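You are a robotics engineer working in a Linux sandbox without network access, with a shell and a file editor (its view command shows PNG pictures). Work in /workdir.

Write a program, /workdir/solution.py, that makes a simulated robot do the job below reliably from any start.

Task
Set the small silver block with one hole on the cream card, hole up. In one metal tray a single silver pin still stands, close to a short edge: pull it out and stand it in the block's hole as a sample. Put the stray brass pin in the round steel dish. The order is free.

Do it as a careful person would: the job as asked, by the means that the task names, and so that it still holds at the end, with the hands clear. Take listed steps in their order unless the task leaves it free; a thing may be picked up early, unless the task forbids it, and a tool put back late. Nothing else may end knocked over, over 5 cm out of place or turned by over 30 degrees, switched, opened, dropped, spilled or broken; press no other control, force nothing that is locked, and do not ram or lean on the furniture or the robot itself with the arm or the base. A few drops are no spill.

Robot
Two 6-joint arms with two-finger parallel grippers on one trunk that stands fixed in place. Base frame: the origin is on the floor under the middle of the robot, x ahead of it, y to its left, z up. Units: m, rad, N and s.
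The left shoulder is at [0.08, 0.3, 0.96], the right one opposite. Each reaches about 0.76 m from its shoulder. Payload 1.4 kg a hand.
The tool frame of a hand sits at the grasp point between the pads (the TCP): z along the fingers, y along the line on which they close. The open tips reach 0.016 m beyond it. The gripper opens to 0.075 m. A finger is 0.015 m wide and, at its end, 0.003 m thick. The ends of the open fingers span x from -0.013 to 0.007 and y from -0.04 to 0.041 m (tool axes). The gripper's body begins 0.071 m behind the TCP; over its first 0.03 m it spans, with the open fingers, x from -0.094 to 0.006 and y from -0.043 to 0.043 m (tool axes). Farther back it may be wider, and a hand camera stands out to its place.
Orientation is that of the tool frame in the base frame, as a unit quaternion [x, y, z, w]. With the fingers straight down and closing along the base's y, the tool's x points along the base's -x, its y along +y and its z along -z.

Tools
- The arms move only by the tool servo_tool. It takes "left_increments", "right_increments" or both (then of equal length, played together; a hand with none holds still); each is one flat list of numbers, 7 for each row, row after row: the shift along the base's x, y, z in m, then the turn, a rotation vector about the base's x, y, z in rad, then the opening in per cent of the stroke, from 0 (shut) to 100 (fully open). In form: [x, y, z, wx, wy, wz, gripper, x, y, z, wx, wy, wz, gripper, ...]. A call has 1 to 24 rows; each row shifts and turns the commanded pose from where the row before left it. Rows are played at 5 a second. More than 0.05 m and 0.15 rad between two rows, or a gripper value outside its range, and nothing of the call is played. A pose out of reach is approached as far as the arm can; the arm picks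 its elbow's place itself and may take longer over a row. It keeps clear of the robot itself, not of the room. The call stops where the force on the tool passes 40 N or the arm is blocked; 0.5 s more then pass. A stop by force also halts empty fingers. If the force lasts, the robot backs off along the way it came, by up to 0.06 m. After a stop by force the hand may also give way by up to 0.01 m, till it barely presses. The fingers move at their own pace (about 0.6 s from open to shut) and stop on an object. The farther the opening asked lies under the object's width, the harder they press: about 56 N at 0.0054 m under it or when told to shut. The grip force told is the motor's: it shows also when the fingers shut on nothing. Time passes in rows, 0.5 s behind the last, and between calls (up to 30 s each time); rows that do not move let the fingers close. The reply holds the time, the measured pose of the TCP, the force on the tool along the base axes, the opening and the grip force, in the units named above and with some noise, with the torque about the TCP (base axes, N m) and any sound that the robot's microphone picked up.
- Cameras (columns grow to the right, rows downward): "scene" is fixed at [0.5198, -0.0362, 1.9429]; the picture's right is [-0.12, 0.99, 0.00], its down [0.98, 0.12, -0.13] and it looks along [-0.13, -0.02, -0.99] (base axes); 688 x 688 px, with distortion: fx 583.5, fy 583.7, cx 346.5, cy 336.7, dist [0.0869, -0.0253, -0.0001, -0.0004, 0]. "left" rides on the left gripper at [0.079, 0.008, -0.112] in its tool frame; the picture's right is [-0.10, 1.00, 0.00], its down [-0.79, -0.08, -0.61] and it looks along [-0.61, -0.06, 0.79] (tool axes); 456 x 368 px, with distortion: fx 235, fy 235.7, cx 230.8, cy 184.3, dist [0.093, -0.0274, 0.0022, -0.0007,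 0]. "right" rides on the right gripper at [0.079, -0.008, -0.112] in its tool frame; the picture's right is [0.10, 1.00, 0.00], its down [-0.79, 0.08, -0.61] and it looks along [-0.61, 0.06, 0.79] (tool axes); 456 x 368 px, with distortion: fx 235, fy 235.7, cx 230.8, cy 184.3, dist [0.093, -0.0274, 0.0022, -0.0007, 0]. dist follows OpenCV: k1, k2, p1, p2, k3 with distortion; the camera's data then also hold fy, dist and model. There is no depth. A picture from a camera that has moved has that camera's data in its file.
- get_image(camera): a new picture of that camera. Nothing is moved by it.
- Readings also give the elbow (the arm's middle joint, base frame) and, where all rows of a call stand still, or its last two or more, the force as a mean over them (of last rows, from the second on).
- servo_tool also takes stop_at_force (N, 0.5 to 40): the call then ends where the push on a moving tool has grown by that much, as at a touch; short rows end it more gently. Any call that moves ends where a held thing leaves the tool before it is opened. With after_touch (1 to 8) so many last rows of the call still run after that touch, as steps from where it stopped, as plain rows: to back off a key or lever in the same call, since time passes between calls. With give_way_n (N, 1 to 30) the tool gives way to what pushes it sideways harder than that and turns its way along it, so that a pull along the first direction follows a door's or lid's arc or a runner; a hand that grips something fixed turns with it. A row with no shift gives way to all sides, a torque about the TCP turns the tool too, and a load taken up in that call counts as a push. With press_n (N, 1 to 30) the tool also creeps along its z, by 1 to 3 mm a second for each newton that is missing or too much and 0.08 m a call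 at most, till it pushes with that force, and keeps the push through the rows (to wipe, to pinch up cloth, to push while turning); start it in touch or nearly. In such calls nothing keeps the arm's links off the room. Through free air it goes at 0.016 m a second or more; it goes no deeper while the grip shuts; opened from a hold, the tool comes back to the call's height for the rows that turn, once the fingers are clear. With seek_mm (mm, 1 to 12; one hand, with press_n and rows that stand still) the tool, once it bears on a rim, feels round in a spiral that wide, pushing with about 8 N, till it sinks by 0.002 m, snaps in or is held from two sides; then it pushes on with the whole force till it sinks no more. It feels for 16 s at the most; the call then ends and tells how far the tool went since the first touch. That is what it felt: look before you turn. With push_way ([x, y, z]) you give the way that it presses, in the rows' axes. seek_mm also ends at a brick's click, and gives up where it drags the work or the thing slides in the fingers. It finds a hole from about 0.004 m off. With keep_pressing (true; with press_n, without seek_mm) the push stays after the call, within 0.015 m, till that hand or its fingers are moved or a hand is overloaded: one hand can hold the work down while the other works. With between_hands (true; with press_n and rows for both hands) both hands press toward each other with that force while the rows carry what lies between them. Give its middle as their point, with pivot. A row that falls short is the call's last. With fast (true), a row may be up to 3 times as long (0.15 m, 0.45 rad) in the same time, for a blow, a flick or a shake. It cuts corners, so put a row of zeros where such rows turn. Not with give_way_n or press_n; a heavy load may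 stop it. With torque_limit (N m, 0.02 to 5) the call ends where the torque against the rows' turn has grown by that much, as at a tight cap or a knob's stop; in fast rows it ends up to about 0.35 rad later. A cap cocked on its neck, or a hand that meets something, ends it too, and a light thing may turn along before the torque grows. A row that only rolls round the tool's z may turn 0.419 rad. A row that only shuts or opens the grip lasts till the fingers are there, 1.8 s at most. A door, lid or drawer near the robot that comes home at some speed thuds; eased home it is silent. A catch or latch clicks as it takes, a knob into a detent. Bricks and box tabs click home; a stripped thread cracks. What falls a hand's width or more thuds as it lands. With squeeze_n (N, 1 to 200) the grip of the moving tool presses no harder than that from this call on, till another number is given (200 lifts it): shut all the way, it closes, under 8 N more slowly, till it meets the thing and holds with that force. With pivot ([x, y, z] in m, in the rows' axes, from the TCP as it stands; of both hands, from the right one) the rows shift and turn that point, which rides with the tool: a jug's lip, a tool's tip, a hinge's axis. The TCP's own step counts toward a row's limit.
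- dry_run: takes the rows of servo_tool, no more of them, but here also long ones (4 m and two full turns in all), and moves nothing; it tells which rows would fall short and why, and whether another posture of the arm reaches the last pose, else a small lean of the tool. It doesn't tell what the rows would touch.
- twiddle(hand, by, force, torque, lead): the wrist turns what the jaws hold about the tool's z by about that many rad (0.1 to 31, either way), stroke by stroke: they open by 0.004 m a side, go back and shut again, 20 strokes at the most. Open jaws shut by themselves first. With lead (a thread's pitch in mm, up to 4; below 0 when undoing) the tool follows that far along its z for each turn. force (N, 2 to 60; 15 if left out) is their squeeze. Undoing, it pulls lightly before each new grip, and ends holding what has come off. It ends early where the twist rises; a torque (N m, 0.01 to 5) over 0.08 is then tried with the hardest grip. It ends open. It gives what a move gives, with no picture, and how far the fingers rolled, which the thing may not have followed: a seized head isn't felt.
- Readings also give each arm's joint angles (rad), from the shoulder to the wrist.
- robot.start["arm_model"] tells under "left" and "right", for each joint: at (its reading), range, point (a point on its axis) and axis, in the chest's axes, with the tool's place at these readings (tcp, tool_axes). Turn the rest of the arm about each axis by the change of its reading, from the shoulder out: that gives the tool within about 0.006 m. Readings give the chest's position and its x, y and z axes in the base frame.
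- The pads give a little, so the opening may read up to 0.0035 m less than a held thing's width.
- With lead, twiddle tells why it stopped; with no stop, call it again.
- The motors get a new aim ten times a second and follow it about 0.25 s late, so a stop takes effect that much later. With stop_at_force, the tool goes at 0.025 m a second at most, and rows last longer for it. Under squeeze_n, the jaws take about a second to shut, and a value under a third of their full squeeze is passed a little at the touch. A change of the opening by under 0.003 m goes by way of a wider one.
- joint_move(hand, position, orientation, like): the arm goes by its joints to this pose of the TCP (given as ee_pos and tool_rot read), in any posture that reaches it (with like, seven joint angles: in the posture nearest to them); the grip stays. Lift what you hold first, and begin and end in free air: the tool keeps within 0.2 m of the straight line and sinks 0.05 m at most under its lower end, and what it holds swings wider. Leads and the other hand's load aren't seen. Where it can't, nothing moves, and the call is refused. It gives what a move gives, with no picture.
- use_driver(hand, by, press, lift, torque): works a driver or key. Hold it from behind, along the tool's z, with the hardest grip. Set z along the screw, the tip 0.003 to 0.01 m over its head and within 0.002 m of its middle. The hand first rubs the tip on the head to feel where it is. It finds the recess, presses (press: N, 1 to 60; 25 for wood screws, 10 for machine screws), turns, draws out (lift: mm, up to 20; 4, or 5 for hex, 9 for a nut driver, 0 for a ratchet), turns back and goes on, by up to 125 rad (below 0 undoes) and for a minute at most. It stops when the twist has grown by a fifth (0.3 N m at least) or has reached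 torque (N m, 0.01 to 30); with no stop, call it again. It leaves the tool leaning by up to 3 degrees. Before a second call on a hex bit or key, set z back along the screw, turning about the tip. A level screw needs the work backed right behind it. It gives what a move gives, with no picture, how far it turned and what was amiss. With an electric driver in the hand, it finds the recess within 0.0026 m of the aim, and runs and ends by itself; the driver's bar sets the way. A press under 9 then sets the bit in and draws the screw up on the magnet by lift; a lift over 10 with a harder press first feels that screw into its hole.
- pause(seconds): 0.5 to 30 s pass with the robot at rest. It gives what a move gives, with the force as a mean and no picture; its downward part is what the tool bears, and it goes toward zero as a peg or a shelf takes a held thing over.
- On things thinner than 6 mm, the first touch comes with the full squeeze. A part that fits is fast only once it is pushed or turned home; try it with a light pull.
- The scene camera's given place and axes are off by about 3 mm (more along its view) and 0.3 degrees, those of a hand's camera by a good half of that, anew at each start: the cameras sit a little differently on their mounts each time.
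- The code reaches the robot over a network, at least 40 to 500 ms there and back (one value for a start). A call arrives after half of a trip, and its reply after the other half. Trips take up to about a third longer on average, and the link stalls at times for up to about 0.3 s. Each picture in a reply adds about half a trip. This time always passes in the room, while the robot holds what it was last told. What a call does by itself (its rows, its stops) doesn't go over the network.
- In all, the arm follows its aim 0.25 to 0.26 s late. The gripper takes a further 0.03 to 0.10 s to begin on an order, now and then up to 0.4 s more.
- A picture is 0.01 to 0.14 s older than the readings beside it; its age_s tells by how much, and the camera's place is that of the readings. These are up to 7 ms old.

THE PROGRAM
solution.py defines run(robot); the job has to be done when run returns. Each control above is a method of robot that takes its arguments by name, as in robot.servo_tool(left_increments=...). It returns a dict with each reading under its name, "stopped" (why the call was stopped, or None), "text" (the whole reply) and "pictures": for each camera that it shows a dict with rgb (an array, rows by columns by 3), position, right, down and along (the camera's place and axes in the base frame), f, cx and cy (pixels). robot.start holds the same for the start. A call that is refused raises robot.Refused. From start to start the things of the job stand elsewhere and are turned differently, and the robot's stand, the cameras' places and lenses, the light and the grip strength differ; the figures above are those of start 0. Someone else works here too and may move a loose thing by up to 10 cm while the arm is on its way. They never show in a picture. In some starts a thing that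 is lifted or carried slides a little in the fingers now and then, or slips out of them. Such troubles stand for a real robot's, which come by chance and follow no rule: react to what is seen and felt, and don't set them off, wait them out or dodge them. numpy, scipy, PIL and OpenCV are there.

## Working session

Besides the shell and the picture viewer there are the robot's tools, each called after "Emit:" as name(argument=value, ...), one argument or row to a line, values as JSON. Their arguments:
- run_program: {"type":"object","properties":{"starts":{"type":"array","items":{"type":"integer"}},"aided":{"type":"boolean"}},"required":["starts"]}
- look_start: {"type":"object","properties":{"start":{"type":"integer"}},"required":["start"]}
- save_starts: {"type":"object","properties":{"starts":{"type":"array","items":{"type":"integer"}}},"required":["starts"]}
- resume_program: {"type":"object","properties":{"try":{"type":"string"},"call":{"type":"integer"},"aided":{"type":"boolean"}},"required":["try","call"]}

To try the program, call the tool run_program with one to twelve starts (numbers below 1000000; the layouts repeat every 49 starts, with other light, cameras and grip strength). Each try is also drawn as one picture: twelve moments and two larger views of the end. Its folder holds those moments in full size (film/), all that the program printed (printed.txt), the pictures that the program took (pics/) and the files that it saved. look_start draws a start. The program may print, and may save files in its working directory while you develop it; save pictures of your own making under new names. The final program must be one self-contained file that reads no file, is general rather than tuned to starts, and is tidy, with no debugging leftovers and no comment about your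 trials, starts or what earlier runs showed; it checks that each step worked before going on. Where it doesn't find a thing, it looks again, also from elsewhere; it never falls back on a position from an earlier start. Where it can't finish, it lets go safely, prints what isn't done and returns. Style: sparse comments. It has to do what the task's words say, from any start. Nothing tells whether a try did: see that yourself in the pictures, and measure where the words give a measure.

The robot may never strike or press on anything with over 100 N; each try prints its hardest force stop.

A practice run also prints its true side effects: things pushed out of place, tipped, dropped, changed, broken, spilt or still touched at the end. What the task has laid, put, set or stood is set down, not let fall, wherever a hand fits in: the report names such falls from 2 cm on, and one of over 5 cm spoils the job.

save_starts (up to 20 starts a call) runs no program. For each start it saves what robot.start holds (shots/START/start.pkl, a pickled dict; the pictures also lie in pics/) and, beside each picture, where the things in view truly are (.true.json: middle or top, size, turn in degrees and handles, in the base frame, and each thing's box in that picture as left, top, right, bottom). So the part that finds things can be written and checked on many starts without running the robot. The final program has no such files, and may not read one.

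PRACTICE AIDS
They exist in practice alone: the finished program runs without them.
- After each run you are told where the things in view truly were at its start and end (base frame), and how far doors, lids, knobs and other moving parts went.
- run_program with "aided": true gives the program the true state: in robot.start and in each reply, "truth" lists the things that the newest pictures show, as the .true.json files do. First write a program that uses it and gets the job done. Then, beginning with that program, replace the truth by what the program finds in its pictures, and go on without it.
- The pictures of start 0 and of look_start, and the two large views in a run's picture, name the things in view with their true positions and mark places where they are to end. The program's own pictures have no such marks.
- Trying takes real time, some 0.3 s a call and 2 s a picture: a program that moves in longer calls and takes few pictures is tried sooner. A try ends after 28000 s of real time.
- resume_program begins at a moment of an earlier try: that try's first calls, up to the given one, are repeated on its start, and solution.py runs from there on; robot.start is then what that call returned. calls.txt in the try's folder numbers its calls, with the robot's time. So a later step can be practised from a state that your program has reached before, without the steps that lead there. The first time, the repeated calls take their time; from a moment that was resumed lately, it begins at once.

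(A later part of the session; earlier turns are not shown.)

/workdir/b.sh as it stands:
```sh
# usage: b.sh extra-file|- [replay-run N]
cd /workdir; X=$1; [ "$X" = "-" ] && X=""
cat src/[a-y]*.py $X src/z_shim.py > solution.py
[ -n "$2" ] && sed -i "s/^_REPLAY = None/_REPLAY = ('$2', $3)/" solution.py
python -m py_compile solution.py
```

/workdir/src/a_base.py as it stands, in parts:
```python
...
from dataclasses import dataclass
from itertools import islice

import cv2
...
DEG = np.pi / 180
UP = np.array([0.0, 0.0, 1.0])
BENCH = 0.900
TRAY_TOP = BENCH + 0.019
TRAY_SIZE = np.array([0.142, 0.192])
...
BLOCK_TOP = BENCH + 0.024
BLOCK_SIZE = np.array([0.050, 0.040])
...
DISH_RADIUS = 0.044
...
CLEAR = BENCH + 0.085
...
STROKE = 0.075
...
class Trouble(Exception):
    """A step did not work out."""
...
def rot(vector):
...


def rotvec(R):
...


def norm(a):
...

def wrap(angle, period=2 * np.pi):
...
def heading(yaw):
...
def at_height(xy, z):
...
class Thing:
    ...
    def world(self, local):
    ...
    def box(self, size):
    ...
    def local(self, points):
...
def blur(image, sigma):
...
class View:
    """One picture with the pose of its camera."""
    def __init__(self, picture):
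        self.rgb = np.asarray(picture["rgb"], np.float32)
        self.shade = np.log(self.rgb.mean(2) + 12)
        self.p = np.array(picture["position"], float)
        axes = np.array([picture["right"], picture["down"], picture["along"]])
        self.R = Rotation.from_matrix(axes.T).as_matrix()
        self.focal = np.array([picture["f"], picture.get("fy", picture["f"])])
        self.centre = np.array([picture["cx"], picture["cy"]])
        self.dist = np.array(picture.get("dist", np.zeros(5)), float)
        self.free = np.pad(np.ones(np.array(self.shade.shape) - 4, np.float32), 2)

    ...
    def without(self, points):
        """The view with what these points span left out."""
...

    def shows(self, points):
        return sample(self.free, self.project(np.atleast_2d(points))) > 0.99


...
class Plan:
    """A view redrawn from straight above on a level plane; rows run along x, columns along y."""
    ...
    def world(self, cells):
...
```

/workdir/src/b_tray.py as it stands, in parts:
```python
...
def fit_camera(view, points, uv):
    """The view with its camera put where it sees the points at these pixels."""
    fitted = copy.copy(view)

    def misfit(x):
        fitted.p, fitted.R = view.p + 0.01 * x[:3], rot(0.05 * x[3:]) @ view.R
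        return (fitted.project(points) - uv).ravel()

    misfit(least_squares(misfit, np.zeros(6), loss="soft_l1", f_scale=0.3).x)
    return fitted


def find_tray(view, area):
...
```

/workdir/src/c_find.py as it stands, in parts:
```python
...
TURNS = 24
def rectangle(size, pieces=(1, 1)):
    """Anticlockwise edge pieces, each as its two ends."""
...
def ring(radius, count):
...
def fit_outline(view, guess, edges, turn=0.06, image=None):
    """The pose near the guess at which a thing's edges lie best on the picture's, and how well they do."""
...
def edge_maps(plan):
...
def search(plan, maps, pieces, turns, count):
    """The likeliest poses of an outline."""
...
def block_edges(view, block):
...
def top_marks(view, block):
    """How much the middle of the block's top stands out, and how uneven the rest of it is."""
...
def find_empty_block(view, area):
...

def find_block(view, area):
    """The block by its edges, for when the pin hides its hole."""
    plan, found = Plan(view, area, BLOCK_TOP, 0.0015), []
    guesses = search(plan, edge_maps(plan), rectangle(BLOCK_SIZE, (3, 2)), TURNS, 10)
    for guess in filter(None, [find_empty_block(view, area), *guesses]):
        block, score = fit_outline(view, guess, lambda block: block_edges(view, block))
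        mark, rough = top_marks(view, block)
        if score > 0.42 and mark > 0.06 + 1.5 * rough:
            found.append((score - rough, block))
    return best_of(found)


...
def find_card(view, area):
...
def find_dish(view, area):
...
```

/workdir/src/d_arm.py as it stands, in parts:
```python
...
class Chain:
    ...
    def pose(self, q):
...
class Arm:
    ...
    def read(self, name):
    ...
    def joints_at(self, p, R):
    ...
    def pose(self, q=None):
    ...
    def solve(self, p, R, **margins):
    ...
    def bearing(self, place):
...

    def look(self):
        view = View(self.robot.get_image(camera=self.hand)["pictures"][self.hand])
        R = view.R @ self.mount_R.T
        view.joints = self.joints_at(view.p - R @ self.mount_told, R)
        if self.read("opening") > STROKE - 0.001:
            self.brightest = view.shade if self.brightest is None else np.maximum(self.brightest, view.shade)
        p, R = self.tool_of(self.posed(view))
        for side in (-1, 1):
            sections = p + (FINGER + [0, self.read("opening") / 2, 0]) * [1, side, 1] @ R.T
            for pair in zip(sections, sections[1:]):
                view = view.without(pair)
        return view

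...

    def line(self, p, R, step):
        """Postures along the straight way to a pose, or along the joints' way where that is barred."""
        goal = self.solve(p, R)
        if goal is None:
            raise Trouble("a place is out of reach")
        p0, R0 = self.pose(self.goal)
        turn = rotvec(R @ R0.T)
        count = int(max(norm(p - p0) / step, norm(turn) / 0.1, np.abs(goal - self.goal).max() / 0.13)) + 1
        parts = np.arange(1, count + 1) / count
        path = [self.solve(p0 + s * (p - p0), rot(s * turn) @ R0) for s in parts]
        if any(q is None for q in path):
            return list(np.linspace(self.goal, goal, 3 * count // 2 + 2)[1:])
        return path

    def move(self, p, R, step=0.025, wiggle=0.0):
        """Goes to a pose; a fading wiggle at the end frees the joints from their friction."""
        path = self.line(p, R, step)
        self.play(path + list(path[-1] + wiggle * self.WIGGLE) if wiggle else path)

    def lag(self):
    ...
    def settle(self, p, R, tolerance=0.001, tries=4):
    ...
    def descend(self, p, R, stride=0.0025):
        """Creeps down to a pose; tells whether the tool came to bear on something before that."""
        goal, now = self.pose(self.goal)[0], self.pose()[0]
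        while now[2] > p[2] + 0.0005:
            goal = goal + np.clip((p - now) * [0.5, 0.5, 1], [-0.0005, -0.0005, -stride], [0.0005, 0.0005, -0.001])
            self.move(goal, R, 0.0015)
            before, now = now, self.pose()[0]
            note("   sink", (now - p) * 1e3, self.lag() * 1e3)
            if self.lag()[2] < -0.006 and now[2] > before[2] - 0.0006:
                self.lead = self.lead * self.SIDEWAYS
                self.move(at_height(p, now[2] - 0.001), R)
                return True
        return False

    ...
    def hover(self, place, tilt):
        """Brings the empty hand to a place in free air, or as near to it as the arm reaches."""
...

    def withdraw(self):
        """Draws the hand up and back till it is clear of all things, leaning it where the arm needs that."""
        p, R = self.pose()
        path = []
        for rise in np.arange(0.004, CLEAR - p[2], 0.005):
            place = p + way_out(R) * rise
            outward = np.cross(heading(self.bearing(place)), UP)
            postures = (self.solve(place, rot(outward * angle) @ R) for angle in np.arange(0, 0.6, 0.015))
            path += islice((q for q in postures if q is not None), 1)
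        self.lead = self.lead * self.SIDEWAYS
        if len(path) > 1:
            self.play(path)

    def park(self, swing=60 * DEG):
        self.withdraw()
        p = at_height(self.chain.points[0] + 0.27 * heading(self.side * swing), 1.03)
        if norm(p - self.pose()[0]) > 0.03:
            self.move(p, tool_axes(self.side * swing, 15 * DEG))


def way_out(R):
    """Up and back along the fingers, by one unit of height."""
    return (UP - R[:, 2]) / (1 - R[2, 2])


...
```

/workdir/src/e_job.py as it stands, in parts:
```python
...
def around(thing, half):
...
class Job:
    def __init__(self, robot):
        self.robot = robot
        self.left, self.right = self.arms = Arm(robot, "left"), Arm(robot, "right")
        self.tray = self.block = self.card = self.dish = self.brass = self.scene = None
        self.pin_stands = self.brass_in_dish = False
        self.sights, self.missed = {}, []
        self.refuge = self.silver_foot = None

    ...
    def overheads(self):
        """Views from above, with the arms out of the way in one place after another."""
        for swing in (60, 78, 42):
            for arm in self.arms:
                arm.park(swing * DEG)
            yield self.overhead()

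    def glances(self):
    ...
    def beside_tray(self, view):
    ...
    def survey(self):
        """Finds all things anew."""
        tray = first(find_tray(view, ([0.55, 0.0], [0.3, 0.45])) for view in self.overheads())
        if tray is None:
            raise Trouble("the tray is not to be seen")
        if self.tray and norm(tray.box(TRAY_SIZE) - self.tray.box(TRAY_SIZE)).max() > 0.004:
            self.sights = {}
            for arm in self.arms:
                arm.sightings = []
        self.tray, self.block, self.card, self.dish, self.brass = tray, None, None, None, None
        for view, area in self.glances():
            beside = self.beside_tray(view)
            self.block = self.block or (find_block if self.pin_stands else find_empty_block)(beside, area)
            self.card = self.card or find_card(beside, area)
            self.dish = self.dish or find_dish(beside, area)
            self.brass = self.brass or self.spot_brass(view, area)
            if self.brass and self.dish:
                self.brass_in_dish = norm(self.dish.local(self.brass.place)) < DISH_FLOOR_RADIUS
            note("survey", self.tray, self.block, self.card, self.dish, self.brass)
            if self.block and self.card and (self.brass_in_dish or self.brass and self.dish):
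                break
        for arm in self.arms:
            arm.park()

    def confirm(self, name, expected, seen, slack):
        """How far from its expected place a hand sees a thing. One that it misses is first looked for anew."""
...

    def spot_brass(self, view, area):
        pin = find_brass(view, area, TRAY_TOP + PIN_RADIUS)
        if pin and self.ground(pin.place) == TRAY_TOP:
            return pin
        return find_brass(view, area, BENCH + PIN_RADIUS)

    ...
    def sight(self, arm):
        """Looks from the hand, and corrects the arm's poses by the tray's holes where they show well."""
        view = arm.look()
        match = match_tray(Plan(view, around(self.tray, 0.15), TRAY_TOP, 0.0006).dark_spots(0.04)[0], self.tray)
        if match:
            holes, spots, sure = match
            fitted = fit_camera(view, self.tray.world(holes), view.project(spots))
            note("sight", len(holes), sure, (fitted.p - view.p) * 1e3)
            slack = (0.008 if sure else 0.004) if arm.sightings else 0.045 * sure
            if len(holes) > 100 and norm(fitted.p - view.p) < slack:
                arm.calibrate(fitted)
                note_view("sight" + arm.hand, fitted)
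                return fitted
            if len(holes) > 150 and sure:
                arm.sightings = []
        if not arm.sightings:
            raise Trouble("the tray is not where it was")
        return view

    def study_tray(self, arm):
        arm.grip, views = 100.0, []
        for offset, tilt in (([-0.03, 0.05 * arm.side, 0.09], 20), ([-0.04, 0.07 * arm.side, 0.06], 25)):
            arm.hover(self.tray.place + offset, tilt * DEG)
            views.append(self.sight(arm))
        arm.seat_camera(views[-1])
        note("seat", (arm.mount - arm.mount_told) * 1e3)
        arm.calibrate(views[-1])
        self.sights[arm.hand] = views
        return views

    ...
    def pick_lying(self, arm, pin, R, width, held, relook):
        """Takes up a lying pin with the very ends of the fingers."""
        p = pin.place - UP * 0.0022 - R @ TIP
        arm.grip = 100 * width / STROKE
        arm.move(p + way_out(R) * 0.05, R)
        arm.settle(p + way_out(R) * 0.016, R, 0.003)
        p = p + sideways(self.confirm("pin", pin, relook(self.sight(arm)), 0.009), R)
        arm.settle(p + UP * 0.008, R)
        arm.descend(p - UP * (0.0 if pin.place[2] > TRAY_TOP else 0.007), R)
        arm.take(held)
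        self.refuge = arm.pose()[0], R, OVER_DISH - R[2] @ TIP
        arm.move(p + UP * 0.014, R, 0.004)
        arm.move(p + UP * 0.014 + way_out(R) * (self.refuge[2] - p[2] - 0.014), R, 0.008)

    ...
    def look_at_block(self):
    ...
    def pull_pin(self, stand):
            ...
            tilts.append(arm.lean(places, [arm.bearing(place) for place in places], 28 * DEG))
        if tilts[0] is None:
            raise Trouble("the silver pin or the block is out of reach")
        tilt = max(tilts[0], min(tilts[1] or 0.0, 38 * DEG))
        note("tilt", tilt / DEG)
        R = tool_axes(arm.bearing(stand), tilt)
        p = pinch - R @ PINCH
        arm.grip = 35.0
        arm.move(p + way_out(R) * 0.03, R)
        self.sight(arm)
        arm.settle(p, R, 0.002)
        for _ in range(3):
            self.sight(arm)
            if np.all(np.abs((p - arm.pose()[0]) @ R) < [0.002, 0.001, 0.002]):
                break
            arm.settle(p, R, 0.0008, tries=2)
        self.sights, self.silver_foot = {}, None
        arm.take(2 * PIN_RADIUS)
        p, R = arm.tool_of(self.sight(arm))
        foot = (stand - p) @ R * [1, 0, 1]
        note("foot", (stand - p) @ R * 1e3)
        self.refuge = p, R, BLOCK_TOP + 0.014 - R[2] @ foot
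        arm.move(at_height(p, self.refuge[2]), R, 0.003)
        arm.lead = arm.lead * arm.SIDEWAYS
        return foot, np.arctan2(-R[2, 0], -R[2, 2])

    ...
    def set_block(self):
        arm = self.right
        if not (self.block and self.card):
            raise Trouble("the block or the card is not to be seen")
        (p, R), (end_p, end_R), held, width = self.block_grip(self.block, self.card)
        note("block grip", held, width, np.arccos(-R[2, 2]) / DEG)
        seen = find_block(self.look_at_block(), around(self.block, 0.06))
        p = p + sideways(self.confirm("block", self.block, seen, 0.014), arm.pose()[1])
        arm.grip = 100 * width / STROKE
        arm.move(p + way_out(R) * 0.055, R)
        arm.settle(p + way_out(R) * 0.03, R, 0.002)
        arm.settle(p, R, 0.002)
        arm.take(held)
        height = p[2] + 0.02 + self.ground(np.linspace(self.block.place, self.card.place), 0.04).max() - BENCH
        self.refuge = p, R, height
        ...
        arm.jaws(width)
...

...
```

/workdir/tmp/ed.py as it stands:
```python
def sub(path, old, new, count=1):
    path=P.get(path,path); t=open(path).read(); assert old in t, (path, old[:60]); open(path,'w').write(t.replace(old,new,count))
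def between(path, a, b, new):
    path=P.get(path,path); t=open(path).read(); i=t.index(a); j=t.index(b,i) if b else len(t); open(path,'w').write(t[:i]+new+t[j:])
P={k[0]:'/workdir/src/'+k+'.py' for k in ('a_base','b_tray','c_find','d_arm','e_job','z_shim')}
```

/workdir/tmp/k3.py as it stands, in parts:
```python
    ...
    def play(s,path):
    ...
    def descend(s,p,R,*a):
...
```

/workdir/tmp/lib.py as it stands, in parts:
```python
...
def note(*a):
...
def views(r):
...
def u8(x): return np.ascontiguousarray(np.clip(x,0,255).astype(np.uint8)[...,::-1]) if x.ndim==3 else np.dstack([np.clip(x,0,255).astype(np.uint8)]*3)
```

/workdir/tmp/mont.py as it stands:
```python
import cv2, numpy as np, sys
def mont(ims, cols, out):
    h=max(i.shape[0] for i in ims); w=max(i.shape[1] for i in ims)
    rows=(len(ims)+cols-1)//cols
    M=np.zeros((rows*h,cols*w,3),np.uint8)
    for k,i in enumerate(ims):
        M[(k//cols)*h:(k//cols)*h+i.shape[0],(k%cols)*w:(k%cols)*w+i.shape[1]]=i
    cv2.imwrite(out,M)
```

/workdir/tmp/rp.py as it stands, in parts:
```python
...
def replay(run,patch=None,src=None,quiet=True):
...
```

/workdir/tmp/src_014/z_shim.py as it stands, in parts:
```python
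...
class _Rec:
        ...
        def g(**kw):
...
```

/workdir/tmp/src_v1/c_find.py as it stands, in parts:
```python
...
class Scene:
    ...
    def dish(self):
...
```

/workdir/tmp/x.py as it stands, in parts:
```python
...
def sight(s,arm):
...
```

```bash
cd /workdir && cp -r src tmp/src_018 && cat > tmp/e30.py <<'E'
from ed import *
between('d','    def look(self):','        if self.read("opening") > STROKE','''    def look(self):
        """A picture from the hand once it has come to rest, with the fingers left out."""
        p = self.read("ee_pos")
        for _ in range(4):
            view = View(self.robot.get_image(camera=self.hand)["pictures"][self.hand])
            R = view.R @ self.mount_R.T
            before, p = p, view.p - R @ self.mount_told
            if norm(p - before) < 0.001:
                break
            note("   moving", norm(p - before) * 1e3)
        view.joints = self.joints_at(p, R)
''')
between('d','    def line(self, p, R, step):','    def move(','''    def nearest(self, p, R):
        """The posture for a pose, with the hand leaning outward as far as the arm needs."""
        outward = np.cross(heading(self.bearing(p)), UP)
        postures = (self.solve(p, rot(outward * angle) @ R) for angle in np.arange(0, 0.6, 0.015))
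        return next((q for q in postures if q is not None), None)

    def line(self, p, R, step):
        """Postures along the straight way to a pose, or along the joints' way where that is barred."""
        goal = self.nearest(p, R)
        if goal is None:
            raise Trouble("a place is out of reach")
        p0, R0 = self.pose(self.goal)
        turn = rotvec(self.pose(goal)[1] @ R0.T)
        if norm(rotvec(self.pose(goal)[1] @ R.T)) > 0.01: note("   leaning", norm(rotvec(self.pose(goal)[1] @ R.T)))
        count = int(max(norm(p - p0) / step, norm(turn) / 0.1, np.abs(goal - self.goal).max() / 0.13)) + 1
        ramp = 3 if count > 1 and step > 0.006 else 1
        path = [self.solve(p0 + s * (p - p0), rot(s * turn) @ R0) for s in eased(count, ramp)]
        if any(q is None for q in path):
            return [self.goal + s * (goal - self.goal) for s in eased(3 * count // 2 + 1, ramp)]
        return path

''')
between('d','    def withdraw(self):','    def park(','''    def withdraw(self):
        """Draws the hand up and back till it is clear of all things."""
        p, R = self.pose()
        path = [self.nearest(p + way_out(R) * rise, R) for rise in np.arange(0.004, CLEAR - p[2], 0.005)]
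        path = [q for q in path if q is not None]
        self.lead = self.lead * self.SIDEWAYS
        if len(path) > 1:
            self.play(path)

''')
sub('d','def way_out(R):','''def eased(count, ramp):
    """Shares of a way, in steps of at most 1 / count that grow and shrink over `ramp` steps."""
    steps = np.minimum(np.arange(1, count + ramp), ramp)
    steps = np.minimum(steps, steps[::-1])
    return np.cumsum(steps) / steps.sum()


def way_out(R):''')
sub('a','from itertools import islice\n','')
sub('d','if self.lag()[2] < -0.006 and now[2] > before[2] - 0.0006:','if self.lag()[2] < -0.006 and goal[2] < now[2] - 0.007 and now[2] > before[2] - 0.0006:')
sub('a','''        self.free = np.pad(''','''        self.fitted = False
        self.free = np.pad(''')
sub('b','''    fitted = copy.copy(view)
''','''    fitted = copy.copy(view)
    fitted.fitted = True
''')
between('e','            if len(holes) > 150 and sure:','        arm.seat_camera','''            if len(holes) > 150 and sure and not arm.held:
                arm.sightings = []
                raise Trouble("the tray is not where it was")
        return view

    def study_tray(self, arm):
        """Takes two views of the tray from the hand, which also put the arm's poses right."""
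        arm.grip, views = 100.0, []
        for back, aside, above, tilt in ((0.03, 0.05, 0.09, 20), (0.04, 0.07, 0.06, 25),
                                         (0.05, 0.02, 0.08, 22), (0.02, 0.04, 0.07, 18)):
            if len(views) < 2:
                arm.hover(self.tray.place + [-back, aside * arm.side, above], tilt * DEG)
                views += [view for view in [self.sight(arm)] if view.fitted]
        if len(views) < 2:
            arm.sightings = []
            raise Trouble("the tray is not where it was")
''')
sub('e','''        arm.descend(p - UP * (0.0 if pin.place[2] > TRAY_TOP else 0.007), R)''','''        arm.descend(p + UP * (0.0008 if pin.place[2] > TRAY_TOP else -0.007), R)''')
between('e','''        arm.move(p + way_out(R) * 0.03, R)
        self.sight(arm)''','        self.sights, self.silver_foot = {}, None','''        arm.move(p + way_out(R) * 0.03, R)
        sighted = self.sight(arm).fitted
        arm.settle(p, R, 0.002)
        for _ in range(3):
            sighted |= self.sight(arm).fitted
            if np.all(np.abs((p - arm.pose()[0]) @ R) < [0.002, 0.001, 0.002]):
                break
            arm.settle(p, R, 0.0008, tries=2)
        if self.silver_foot is None:
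            self.confirm("tray", self.tray, self.tray if sighted else None, 0.001)
''')
E
cd tmp && python e30.py && cd .. && sh b.sh - && cat > tmp/k4.py <<'E'
from lib import *
import os,re
# whole-bench block search with the pin standing, dish masked
for r in sorted(os.listdir('../runs')):
    if r[:3] not in('015','017') or '107' in r: continue
    S,V=views(r); txt=open(f'../runs/{r}/notes.txt').read()
    m=re.search(r'\[(\d+)\]  seat',txt)
    if not m: continue
    out=[]
    for k,v in V.items():
        if k.startswith('scene@') and v.n>int(m[1]):
            tray=find_tray(v,([0.55, 0.0], [0.3, 0.45])); area=tray.place - [0.045, 0.05, 0.0], [0.235, 0.55]
            b=v.without(tray.box(TRAY_SIZE)); dish=find_dish(b,area)
            if dish:
                rim=dish.world(ring(DISH_RADIUS+0.003,16)); b=b.without([rim,at_height(rim,BENCH)])
            plan=Plan(b,area,BLOCK_TOP,0.0015); found=[]
            for guess in filter(None,[find_empty_block(b,area),*search(plan, edge_maps(plan), rectangle(BLOCK_SIZE, (3, 2)), TURNS, 10)]):
                block, score = fit_outline(b, guess, lambda block: block_edges(b, block)); mark,rough=top_marks(b,block)
                if score>0.38 and mark>0.03+1.0*rough and not any(norm(block.place[:2]-f[3:])<0.004 for f in found): found.append(np.array([score,mark,rough,*block.place[:2]]))
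            out.append((v.n,[np.round(f,2).tolist() for f in sorted(found,key=lambda f:f[2]-f[0])[:3]]))
    print(r,*out[:3])
E
cd tmp && python k4.py
```

```text
015_start100 (92, [[0.77, 0.71, 0.02, 0.5, -0.32], [0.58, 0.25, 0.19, 0.35, 0.27]]) (113, [[0.68, 0.38, 0.03, 0.61, -0.2]])
015_start101 (97, [[0.68, 0.65, 0.02, 0.5, -0.27], [0.56, 0.26, 0.16, 0.77, 0.39], [0.58, 0.26, 0.19, 0.76, 0.4]]) (118, [[0.69, 0.2, 0.03, 0.66, -0.19], [0.57, 0.25, 0.11, 0.69, -0.2], [0.56, 0.27, 0.1, 0.69, -0.19]])
015_start102 (97, [[0.77, 0.93, 0.0, 0.41, -0.15], [0.5, 0.39, 0.16, 0.4, -0.18], [0.41, 0.27, 0.19, 0.4, -0.18]]) (119, [[0.63, 0.75, 0.02, 0.55, -0.17], [0.49, 0.09, 0.03, 0.55, -0.14], [0.43, 0.13, 0.06, 0.53, -0.17]])
015_start103 (97, [[0.78, 1.23, 0.03, 0.52, -0.41], [0.57, 0.35, 0.17, 0.5, -0.39], [0.62, 0.42, 0.25, 0.38, -0.59]]) (119, [[0.68, 0.62, 0.04, 0.71, -0.27], [0.65, 0.36, 0.19, 0.73, -0.27]])
015_start104 (97, [[0.74, 1.05, 0.01, 0.49, -0.25], [0.49, 0.24, 0.04, 0.66, -0.3], [0.47, 0.12, 0.05, 0.3, -0.1]]) (118, [[0.68, 0.74, 0.02, 0.68, -0.28], [0.53, 0.21, 0.05, 0.69, -0.28], [0.52, 0.1, 0.06, 0.64, -0.29]])
015_start105 (96, [[0.77, 0.75, 0.06, 0.51, -0.23], [0.57, 0.16, 0.1, 0.35, 0.45], [0.55, 0.47, 0.33, 0.38, -0.1]]) (116, [[0.66, 0.38, 0.02, 0.43, -0.11], [0.58, 0.16, 0.09, 0.35, 0.45]])
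015_start98 (99, [[0.62, 1.02, 0.02, 0.61, -0.34], [0.58, 0.3, 0.13, 0.33, -0.06], [0.55, 0.31, 0.22, 0.32, -0.07]]) (126, [[0.64, 1.2, 0.01, 0.48, -0.27], [0.51, 0.09, 0.05, 0.46, -0.28], [0.58, 0.3, 0.13, 0.33, -0.06]])
015_start99 (94, [[0.73, 0.74, 0.02, 0.51, -0.43], [0.6, 0.1, 0.05, 0.42, -0.17], [0.57, 0.13, 0.06, 0.42, -0.19]]) (116, [[0.56, 0.57, 0.02, 0.69, -0.31], [0.57, 0.09, 0.06, 0.42, -0.2], [0.54, 0.07, 0.04, 0.38, -0.22]]) (142, [[0.6, 0.11, 0.06, 0.42, -0.16], [0.61, 0.11, 0.07, 0.42, -0.22], [0.53, 0.69, 0.02, 0.69, -0.3]])
017_start106 (101, [[0.74, 0.64, 0.02, 0.52, -0.42], [0.75, 0.27, 0.23, 0.4, -0.59], [0.55, 0.29, 0.14, 0.39, 0.34]]) (122, [[0.69, 0.15, 0.02, 0.67, -0.23], [0.58, 0.09, 0.04, 0.68, -0.23], [0.75, 0.28, 0.22, 0.4, -0.59]])
017_start108 (101, [[0.68, 0.74, 0.02, 0.46, -0.22], [0.52, 0.29, 0.18, 0.76, 0.28]]) (123, [[0.67, 0.24, 0.03, 0.65, -0.22], [0.58, 0.19, 0.09, 0.63, -0.25], [0.51, 0.08, 0.05, 0.65, -0.22]])
017_start109 (103, [[0.77, 1.12, 0.01, 0.53, -0.3], [0.57, 0.09, 0.05, 0.39, -0.18], [0.54, 0.11, 0.05, 0.36, -0.22]]) (127, [[0.65, 0.37, 0.02, 0.65, -0.26], [0.62, 0.14, 0.05, 0.39, -0.13], [0.57, 0.16, 0.05, 0.39, -0.17]])
017_start110 (104, [[0.79, 0.87, 0.03, 0.5, -0.24], [0.55, 0.3, 0.18, 0.35, -0.3]]) (127, [[0.7, 0.28, 0.03, 0.66, -0.16], [0.56, 0.16, 0.12, 0.36, 0.4]])
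017_start111 (120, [[0.6, 0.74, 0.02, 0.53, -0.15], [0.39, 0.12, 0.04, 0.51, -0.17]]) (143, [[0.62, 0.4, 0.01, 0.43, -0.17], [0.5, 0.07, 0.04, 0.44, -0.17], [0.51, 0.25, 0.07, 0.4, -0.17]])
017_start112 (123, [[0.74, 0.4, 0.01, 0.43, -0.23], [0.5, 0.51, 0.07, 0.68, -0.17], [0.51, 0.25, 0.13, 0.65, -0.22]]) (147, [[0.66, 0.77, 0.03, 0.69, -0.2], [0.66, 0.31, 0.11, 0.71, -0.18], [0.57, 0.26, 0.05, 0.68, -0.19]])
017_start113 (93, [[0.57, 0.13, 0.08, 0.3, 0.44], [0.63, 0.2, 0.17, 0.71, 0.43], [0.5, 0.35, 0.23, 0.3, 0.4]]) (94, [[0.62, 0.2, 0.16, 0.71, 0.43]]) (95, [[0.59, 0.12, 0.09, 0.3, 0.44], [0.57, 0.15, 0.11, 0.3, 0.45], [0.6, 0.21, 0.17, 0.71, 0.42]])
017_start114 (168, [[0.74, 1.1, 0.04, 0.6, -0.36], [0.51, 0.13, 0.06, 0.54, -0.14], [0.59, 0.35, 0.24, 0.6, -0.34]]) (172, [[0.74, 1.13, 0.04, 0.6, -0.36], [0.5, 0.17, 0.06, 0.54, -0.14], [0.58, 0.42, 0.26, 0.6, -0.34]]) (193, [[0.6, 0.74, 0.01, 0.58, -0.14], [0.57, 0.29, 0.05, 0.54, -0.14], [0.55, 0.11, 0.06, 0.55, -0.13]])
017_start115 (101, [[0.54, 0.64, 0.02, 0.42, -0.3], [0.6, 0.18, 0.14, 0.34, 0.35], [0.57, 0.16, 0.12, 0.33, 0.32]]) (102, [[0.54, 0.64, 0.02, 0.42, -0.3], [0.59, 0.18, 0.15, 0.35, 0.36], [0.52, 0.15, 0.12, 0.32, 0.29]]) (103, [[0.54, 0.65, 0.02, 0.42, -0.3], [0.6, 0.17, 0.14, 0.34, 0.35], [0.55, 0.15, 0.11, 0.32, 0.31]])
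017_start116 (96, [[0.74, 1.07, 0.04, 0.52, -0.28], [0.55, 0.26, 0.22, 0.5, -0.27], [0.54, 0.34, 0.23, 0.51, -0.26]]) (100, [[0.74, 1.09, 0.03, 0.52, -0.28], [0.55, 0.3, 0.19, 0.5, -0.26], [0.55, 0.28, 0.21, 0.51, -0.26]]) (104, [[0.74, 1.08, 0.04, 0.52, -0.28], [0.55, 0.27, 0.21, 0.5, -0.27], [0.57, 0.29, 0.24, 0.52, -0.26]])
017_start117 (113, [[0.74, 0.77, 0.02, 0.44, -0.5]]) (128, [[0.73, 1.03, 0.02, 0.44, -0.5], [0.57, 0.24, 0.18, 0.35, 0.2]]) (151, [[0.72, 0.7, 0.03, 0.64, -0.29], [0.54, 0.11, 0.07, 0.64, -0.32], [0.56, 0.25, 0.19, 0.36, 0.2]])
```

```bash
cd /workdir && cat > tmp/k5.py <<'E'
from lib import *
import os,re
ims=[]
for r in ['017_start113','017_start115','015_start99','017_start106']:
    S,V=views(r); sc=[v for k,v in V.items() if k.startswith('scene@')]
    a,b=sc[1],sc[-1]
    d=blur(b.shade-a.shade,1.5); d-=np.median(d)
    ims+= [u8(b.rgb)[260:560,40:640], u8(np.abs(d)*1000)[260:560,40:640]]
cv2.imwrite('m.png',np.vstack([np.hstack(ims[i:i+2]) for i in range(0,len(ims),2)]))
E
cd tmp && python k5.py
```

```text
(no output)
```

View /workdir/tmp/m.png

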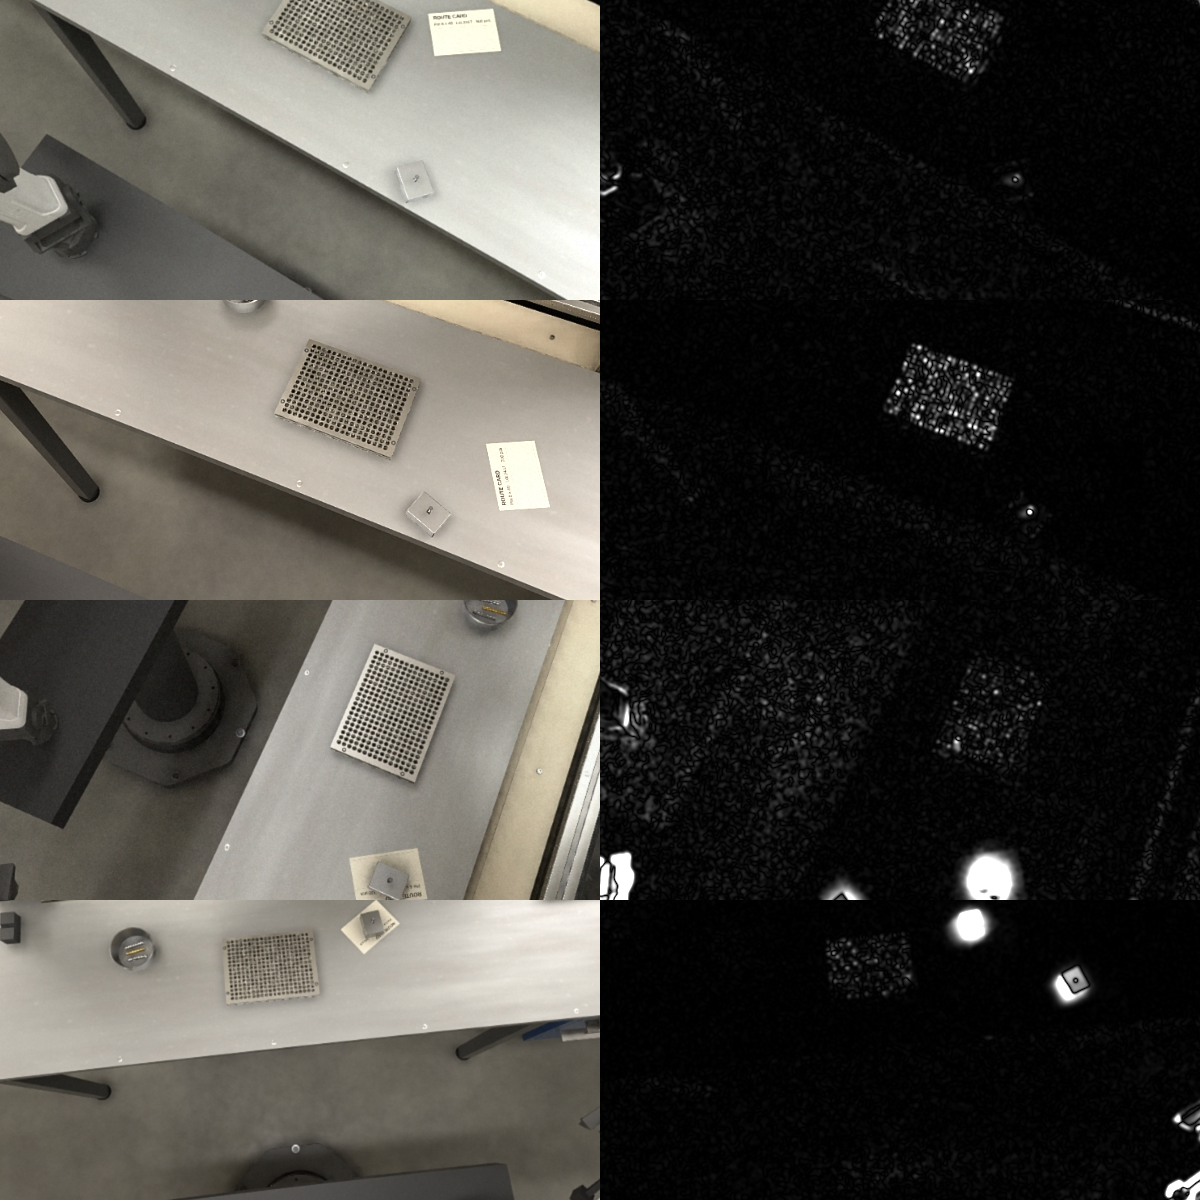

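```bash
cd /workdir && cat > tmp/e31.py <<'E'
from ed import *
sub('a','''    def shows(self, points):''','''    def changed_since(self, earlier, points=()):
        """The view with only what has changed since an earlier one, and what these points span."""
        change = blur(self.shade - earlier.shade, 1.5)
        kept = (np.abs(change - np.median(change)) > 0.1) * self.free + self.free - self.without(points).free
        view = copy.copy(self)
        view.free = self.free * (cv2.dilate(kept, np.ones((25, 25))) > 0)
        return view

    def shows(self, points):''')
sub('c','''def find_block(view, area):''','''def find_block(view, area, expected):''')
sub('c','[find_empty_block(view, area), *guesses]','[expected, find_empty_block(view, area), *guesses]')
sub('e','''            self.block = self.block or (find_block if self.pin_stands else find_empty_block)(beside, area)
            self.card = self.card or find_card(beside, area)
            self.dish = self.dish or find_dish(beside, area)
''','''            self.card = self.card or find_card(beside, area)
            self.dish = self.dish or find_dish(beside, area)
            self.block = self.block or self.spot_block(view, area)
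''')
sub('e','''                break
        for arm in self.arms:
            arm.park()
''','''                break
        if self.block:
            self.block_seen = self.scene, self.block
        for arm in self.arms:
            arm.park()
''')
sub('e','''    def spot_brass(self, view, area):''','''    def spot_block(self, view, area):
        rest = self.beside_tray(view)
        if not self.pin_stands:
            return find_empty_block(rest, area)
        earlier, block = self.block_seen
        if self.dish:
            rest = rest.without(self.dish.world(ring(DISH_RADIUS + 0.003, 16)))
        if view is self.scene:
            rest = rest.changed_since(earlier, block.box(BLOCK_SIZE))
        return find_block(rest, area, block)

    def spot_brass(self, view, area):''')
sub('e','self.refuge = self.silver_foot = None','self.refuge = self.silver_foot = self.block_seen = None')
sub('e','find_block(self.look_at_block(), around(self.block, 0.06))','find_block(self.look_at_block(), around(self.block, 0.06), self.block)')
E
cd tmp && python e31.py && cd .. && sh b.sh - && cat > tmp/k4.py <<'E'
from lib import *
import os,re
for r in sorted(os.listdir('../runs')):
    if r[:3] not in sys.argv[1:] or '107' in r: continue
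    S,V=views(r); txt=open(f'../runs/{r}/notes.txt').read()
    m=re.search(r'\[(\d+)\]  seat',txt)
    if not m: continue
    out=[]
    for k,v in V.items():
        if not k.startswith('scene@'): continue
        tray=find_tray(v,([0.55, 0.0], [0.3, 0.45])); area=tray.place - [0.045, 0.05, 0.0], [0.235, 0.55]
        b=v.without(tray.box(TRAY_SIZE))
        if v.n<int(m[1]): 
            blk=find_empty_block(b,area)
            if blk: seen=v,blk
            continue
        b=b.changed_since(seen[0],seen[1].box(BLOCK_SIZE))
        plan=Plan(b,area,BLOCK_TOP,0.0015); found=[]
        for guess in filter(None,[seen[1],find_empty_block(b,area),*search(plan, edge_maps(plan), rectangle(BLOCK_SIZE, (3, 2)), TURNS, 10)]):
            block, score = fit_outline(b, guess, lambda block: block_edges(b, block)); mark,rough=top_marks(b,block)
            if score>0.38 and mark>0.06+1.5*rough: found.append(np.array([score,mark,rough,*block.place[:2]]))
        found.sort(key=lambda f:f[2]-f[0]); found=[f for i,f in enumerate(found) if not any(norm(f[3:]-g[3:])<0.004 for g in found[:i])]
        out.append((v.n,[np.round(f,2).tolist() for f in found[:2]]))
        blk=find_block(b,area,seen[1])
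        if blk: seen=v,blk
    print(r[4:],*out[:1],*out[1:][-1:])
E
cd tmp && python k4.py 015 017
```

```text
start100 (92, [[0.77, 0.71, 0.02, 0.5, -0.32], [0.51, 0.35, 0.16, 0.48, -0.3]]) (113, [[0.68, 0.38, 0.03, 0.61, -0.2], [0.57, 0.19, 0.08, 0.6, -0.22]])
start101 (97, [[0.68, 0.65, 0.02, 0.5, -0.27], [0.41, 0.16, 0.07, 0.53, -0.27]]) (118, [[0.69, 0.2, 0.03, 0.66, -0.19], [0.57, 0.25, 0.11, 0.69, -0.2]])
start102 (97, [[0.77, 0.94, 0.0, 0.41, -0.15], [0.42, 0.47, 0.23, 0.42, -0.16]]) (119, [[0.63, 0.76, 0.02, 0.55, -0.17], [0.42, 0.25, 0.1, 0.55, -0.19]])
start103 (97, [[0.78, 1.23, 0.03, 0.52, -0.41], [0.57, 0.35, 0.17, 0.5, -0.39]]) (119, [[0.68, 0.62, 0.04, 0.71, -0.27], [0.58, 0.31, 0.09, 0.71, -0.25]])
start104 (97, [[0.74, 1.04, 0.01, 0.49, -0.25], [0.45, 0.17, 0.04, 0.51, -0.24]]) (118, [[0.68, 0.74, 0.02, 0.68, -0.28], [0.53, 0.21, 0.05, 0.69, -0.28]])
start105 (96, [[0.77, 0.75, 0.05, 0.51, -0.23]]) (116, [[0.66, 0.38, 0.02, 0.43, -0.11]])
start98 (99, [[0.62, 1.02, 0.02, 0.61, -0.34]]) (126, [[0.64, 1.21, 0.01, 0.48, -0.27], [0.45, 0.37, 0.15, 0.5, -0.26]])
start99 (94, [[0.73, 0.74, 0.02, 0.51, -0.43], [0.39, 0.22, 0.09, 0.53, -0.44]]) (142, [[0.53, 0.69, 0.02, 0.69, -0.3], [0.48, 0.57, 0.02, 0.69, -0.3]])
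start106 (101, [[0.74, 0.64, 0.02, 0.52, -0.42], [0.53, 0.3, 0.15, 0.51, -0.4]]) (122, [[0.69, 0.15, 0.02, 0.67, -0.23], [0.6, 0.28, 0.14, 0.69, -0.23]])
start108 (101, [[0.68, 0.73, 0.02, 0.46, -0.22], [0.42, 0.16, 0.04, 0.44, -0.23]]) (123, [[0.67, 0.24, 0.03, 0.65, -0.22]])
start109 (103, [[0.77, 1.12, 0.01, 0.53, -0.3], [0.42, 0.38, 0.12, 0.35, -0.16]]) (127, [[0.65, 0.37, 0.02, 0.65, -0.26], [0.56, 0.31, 0.11, 0.35, -0.16]])
start110 (104, [[0.79, 0.87, 0.03, 0.5, -0.24], [0.59, 0.55, 0.22, 0.49, -0.22]]) (127, [[0.7, 0.28, 0.03, 0.66, -0.16], [0.61, 0.34, 0.13, 0.66, -0.18]])
start111 (120, [[0.61, 0.54, 0.02, 0.52, -0.16], [0.39, 0.16, 0.03, 0.54, -0.14]]) (143, [[0.62, 0.4, 0.01, 0.43, -0.17], [0.46, 0.27, 0.07, 0.4, -0.17]])
start112 (123, [[0.74, 0.4, 0.01, 0.43, -0.23], [0.45, 0.3, 0.09, 0.41, -0.25]]) (147, [[0.66, 0.75, 0.03, 0.69, -0.2], [0.66, 0.31, 0.11, 0.71, -0.18]])
start113 (93, [[0.48, 0.31, 0.02, 0.37, -0.1]]) (98, [[0.48, 0.31, 0.02, 0.37, -0.1], [0.38, 0.18, 0.05, 0.35, -0.1]])
start114 (168, [[0.74, 1.1, 0.04, 0.6, -0.36], [0.49, 1.03, 0.19, 0.58, -0.35]]) (193, [[0.6, 0.74, 0.01, 0.58, -0.14], [0.57, 0.29, 0.05, 0.54, -0.14]])
start115 (101, [[0.54, 0.64, 0.02, 0.42, -0.3], [0.44, 0.24, 0.07, 0.41, -0.29]]) (106, [[0.54, 0.64, 0.02, 0.42, -0.3], [0.44, 0.19, 0.07, 0.41, -0.29]])
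start116 (96, [[0.74, 1.07, 0.04, 0.52, -0.28]]) (116, [[0.74, 1.05, 0.03, 0.52, -0.28], [0.48, 0.35, 0.19, 0.5, -0.27]])
start117 (113, [[0.74, 0.77, 0.02, 0.44, -0.5], [0.4, 0.44, 0.16, 0.42, -0.48]]) (151, [[0.72, 0.7, 0.03, 0.64, -0.29]])
```

```bash
cd /workdir && cat > tmp/k6.py <<'E'
from rp import *
import numpy as np,sys
np.set_printoptions(precision=2,suppress=True,linewidth=200)
run=sys.argv[1]
def patch(G):
    old=G['find_block']; globals().update({k:v for k,v in G.items() if not k.startswith('_') and k not in('run',)})
    def fb(b,area,*a):
        if b.p[2]<1.5:
            import inspect; exp=inspect.stack()[1].frame.f_locals['self'].block
            if exp:
                plan=Plan(b,area,BLOCK_TOP,0.0015); found=[]
                for guess in filter(None,[exp,find_empty_block(b,area),*search(plan, edge_maps(plan), rectangle(BLOCK_SIZE, (3, 2)), TURNS, 10)]):
                    block, score = fit_outline(b, guess, lambda block: block_edges(b, block)); mark,rough=top_marks(b,block)
                    if score>0.38: found.append(np.array([score,mark,rough,*(block.place-exp.place)[:2]*1e3,wrap(block.yaw-exp.yaw,np.pi)]))
                found.sort(key=lambda f:2*f[2]-f[0]); found=[f for i,f in enumerate(found) if not any(norm(f[3:5]-g[3:5])<3 for g in found[:i])]
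                print(run[4:],*found[:3])
        return old(b,area,*a)
    G['find_block']=fb; G['print']=lambda *a:None
replay(run,patch)
E
cd tmp && ls ../runs | grep -E '^(015|017)_' | grep -v -E '107|113|115' | xargs -P 2 -n 1 python k6.py 2>&1 | cut -c1-170
```

```text
start101 [ 0.62  0.31  0.04 -2.61 -1.95  0.05] [  0.47   0.06   0.09 -14.79  -4.75   0.05]
start100 [ 0.65  0.45  0.04 -0.36  1.69 -0.01] [  0.44   0.3    0.08 -16.65   6.06   0.05]
start102 [ 0.63  0.4   0.12 -0.59 -1.57 -0.  ] [  0.41   0.03   0.03 -18.86  31.6   -0.93] [  0.5    0.21   0.11 -12.86 -10.09   0.35]
start103 [0.62 0.69 0.06 0.68 3.28 0.01] [ 0.44  0.2   0.08 -4.11 11.92  0.03]
start104 [ 0.63  0.44  0.06 -2.11  1.15  0.03] [  0.45   0.14   0.12 -12.89  -5.64   0.  ] [  0.42   0.17   0.11 -19.43  -3.81  -1.49]
start105 [ 0.72  0.67  0.05 -0.69 -0.48  0.02] [  0.57   0.17   0.12 -10.69   0.52   0.01]
start98 [ 0.64  0.45  0.07  0.46 -1.59  0.01] [ 0.52  0.13  0.06 -5.45  6.76  0.02] [  0.53   0.06   0.07 -13.28   7.45  -1.54]
start99 [ 0.59  0.88  0.06 -0.56  2.84  0.  ] [  0.42   0.15   0.13 -10.53   6.99   0.02] [  0.42   0.32   0.14 -21.64  12.98   0.04]
start99 [ 0.59  0.69  0.03  2.14  5.57 -0.03] [  0.51   0.2    0.05 -19.69   5.64   0.01] [  0.49   0.23   0.05 -23.05   5.14   0.02]
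start106 [ 0.67  0.89  0.05 -2.84  2.26  0.01] [  0.5    0.14   0.1  -12.15  -2.01   0.02] [  0.39   0.22   0.16 -23.93   3.62   1.25]
start108 [ 0.65  0.51  0.07 -1.57  1.65  0.01] [  0.53   0.09   0.09 -13.85  -4.71   0.03] [  0.42   0.11   0.08 -16.11 -11.91   1.57]
start109 [ 0.6   0.01  0.01 59.4  31.18 -1.19] [ 0.64  0.64  0.06 -7.02  2.04  0.03] [  0.57   0.11   0.07 -15.03   4.94  -1.51]
start110 [ 0.61  0.54  0.05 -3.32 -3.11  0.06] [  0.43   0.1    0.12 -16.12  -2.9    0.03]
start111 [  0.51   0.09   0.05 -12.54  -7.28   0.04] [ 0.48  0.43  0.06  0.42 -0.1  -0.01] [ 0.4   0.14  0.08 -5.97 15.47 -0.  ]
start112 [ 0.69  0.48  0.11 -3.38 -1.21 -0.  ] [  0.53   0.15   0.1  -15.71   2.71  -1.48] [  0.39   0.06   0.06 -32.85 -34.09   0.1 ]
start116 [ 0.73  0.64  0.05 -0.75  0.93 -0.01] [ 0.56  0.22  0.08 -7.29 -0.98 -1.56] [ 0.52  0.29  0.1  -4.92  6.64  1.54]
start116 [ 0.72  0.68  0.04 -0.87  0.85 -0.02] [ 0.49  0.05  0.08 -8.65 -5.4   1.57] [ 0.53  0.31  0.11 -5.14  6.49  1.54]
start116 [ 0.72  0.63  0.05 -1.04  0.87 -0.01] [ 0.51  0.33  0.07 -5.23  6.7   1.51] [ 0.46  0.09  0.07 -3.4  -7.66 -0.02]
start116 [ 0.73  0.61  0.05 -0.76  0.8   0.  ] [  0.38   0.39   0.04  -7.   -24.84  -0.  ] [  0.46   0.18   0.1  -15.22   4.55  -0.04]
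start116 [ 0.72  0.57  0.06 -1.09  0.92 -0.01] [ 0.47  0.14  0.08 -7.06 -0.3  -1.45] [ 0.5   0.31  0.09 -5.5   6.7   1.56]
start114 [  0.51   0.68   0.06 -22.77   6.6    1.52] [  0.55   0.13   0.11 -29.83   8.21  -1.54] [  0.4    0.15   0.1  -56.39  18.05   0.01]
start114 [  0.52   0.51   0.04 -12.53   3.57  -0.01] [  0.52   0.17   0.08 -15.61   9.65   1.55] [  0.4    0.12   0.11 -54.51  11.37  -1.46]
start117 [ 0.58  1.1   0.13 -2.32  0.52  0.  ] [  0.45   0.18   0.12 -47.38  23.58   0.03] [ 0.4   0.14  0.12  2.64 16.06  0.14]
start117 [ 0.59  1.24  0.14 -1.65  0.06 -0.02] [  0.51   0.19   0.15 -47.18  18.84   0.  ] [ 0.4   0.14  0.13  3.65 15.54  0.12]
```

```bash
cd /workdir && cat > tmp/e32.py <<'E'
from ed import *
sub('c','''        if score > 0.42 and mark > 0.06 + 1.5 * rough:
            found.append((score - rough, block))''','''        if score > 0.42 and mark > 0.04 + 1.5 * rough:
            found.append((score - 1.5 * rough + 0.25 * min(mark, 0.5), block))''')
sub('e','''        (p, R), (end_p, end_R), held, width = self.block_grip''','''        if self.silver_foot is not None and norm(self.block.local(self.silver_foot)) < 0.035:
            raise Trouble("the silver pin stands loose on the block")
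        (p, R), (end_p, end_R), held, width = self.block_grip''')
E
cd tmp && python e32.py && cd .. && sh b.sh -
```

```text
(no output)
```

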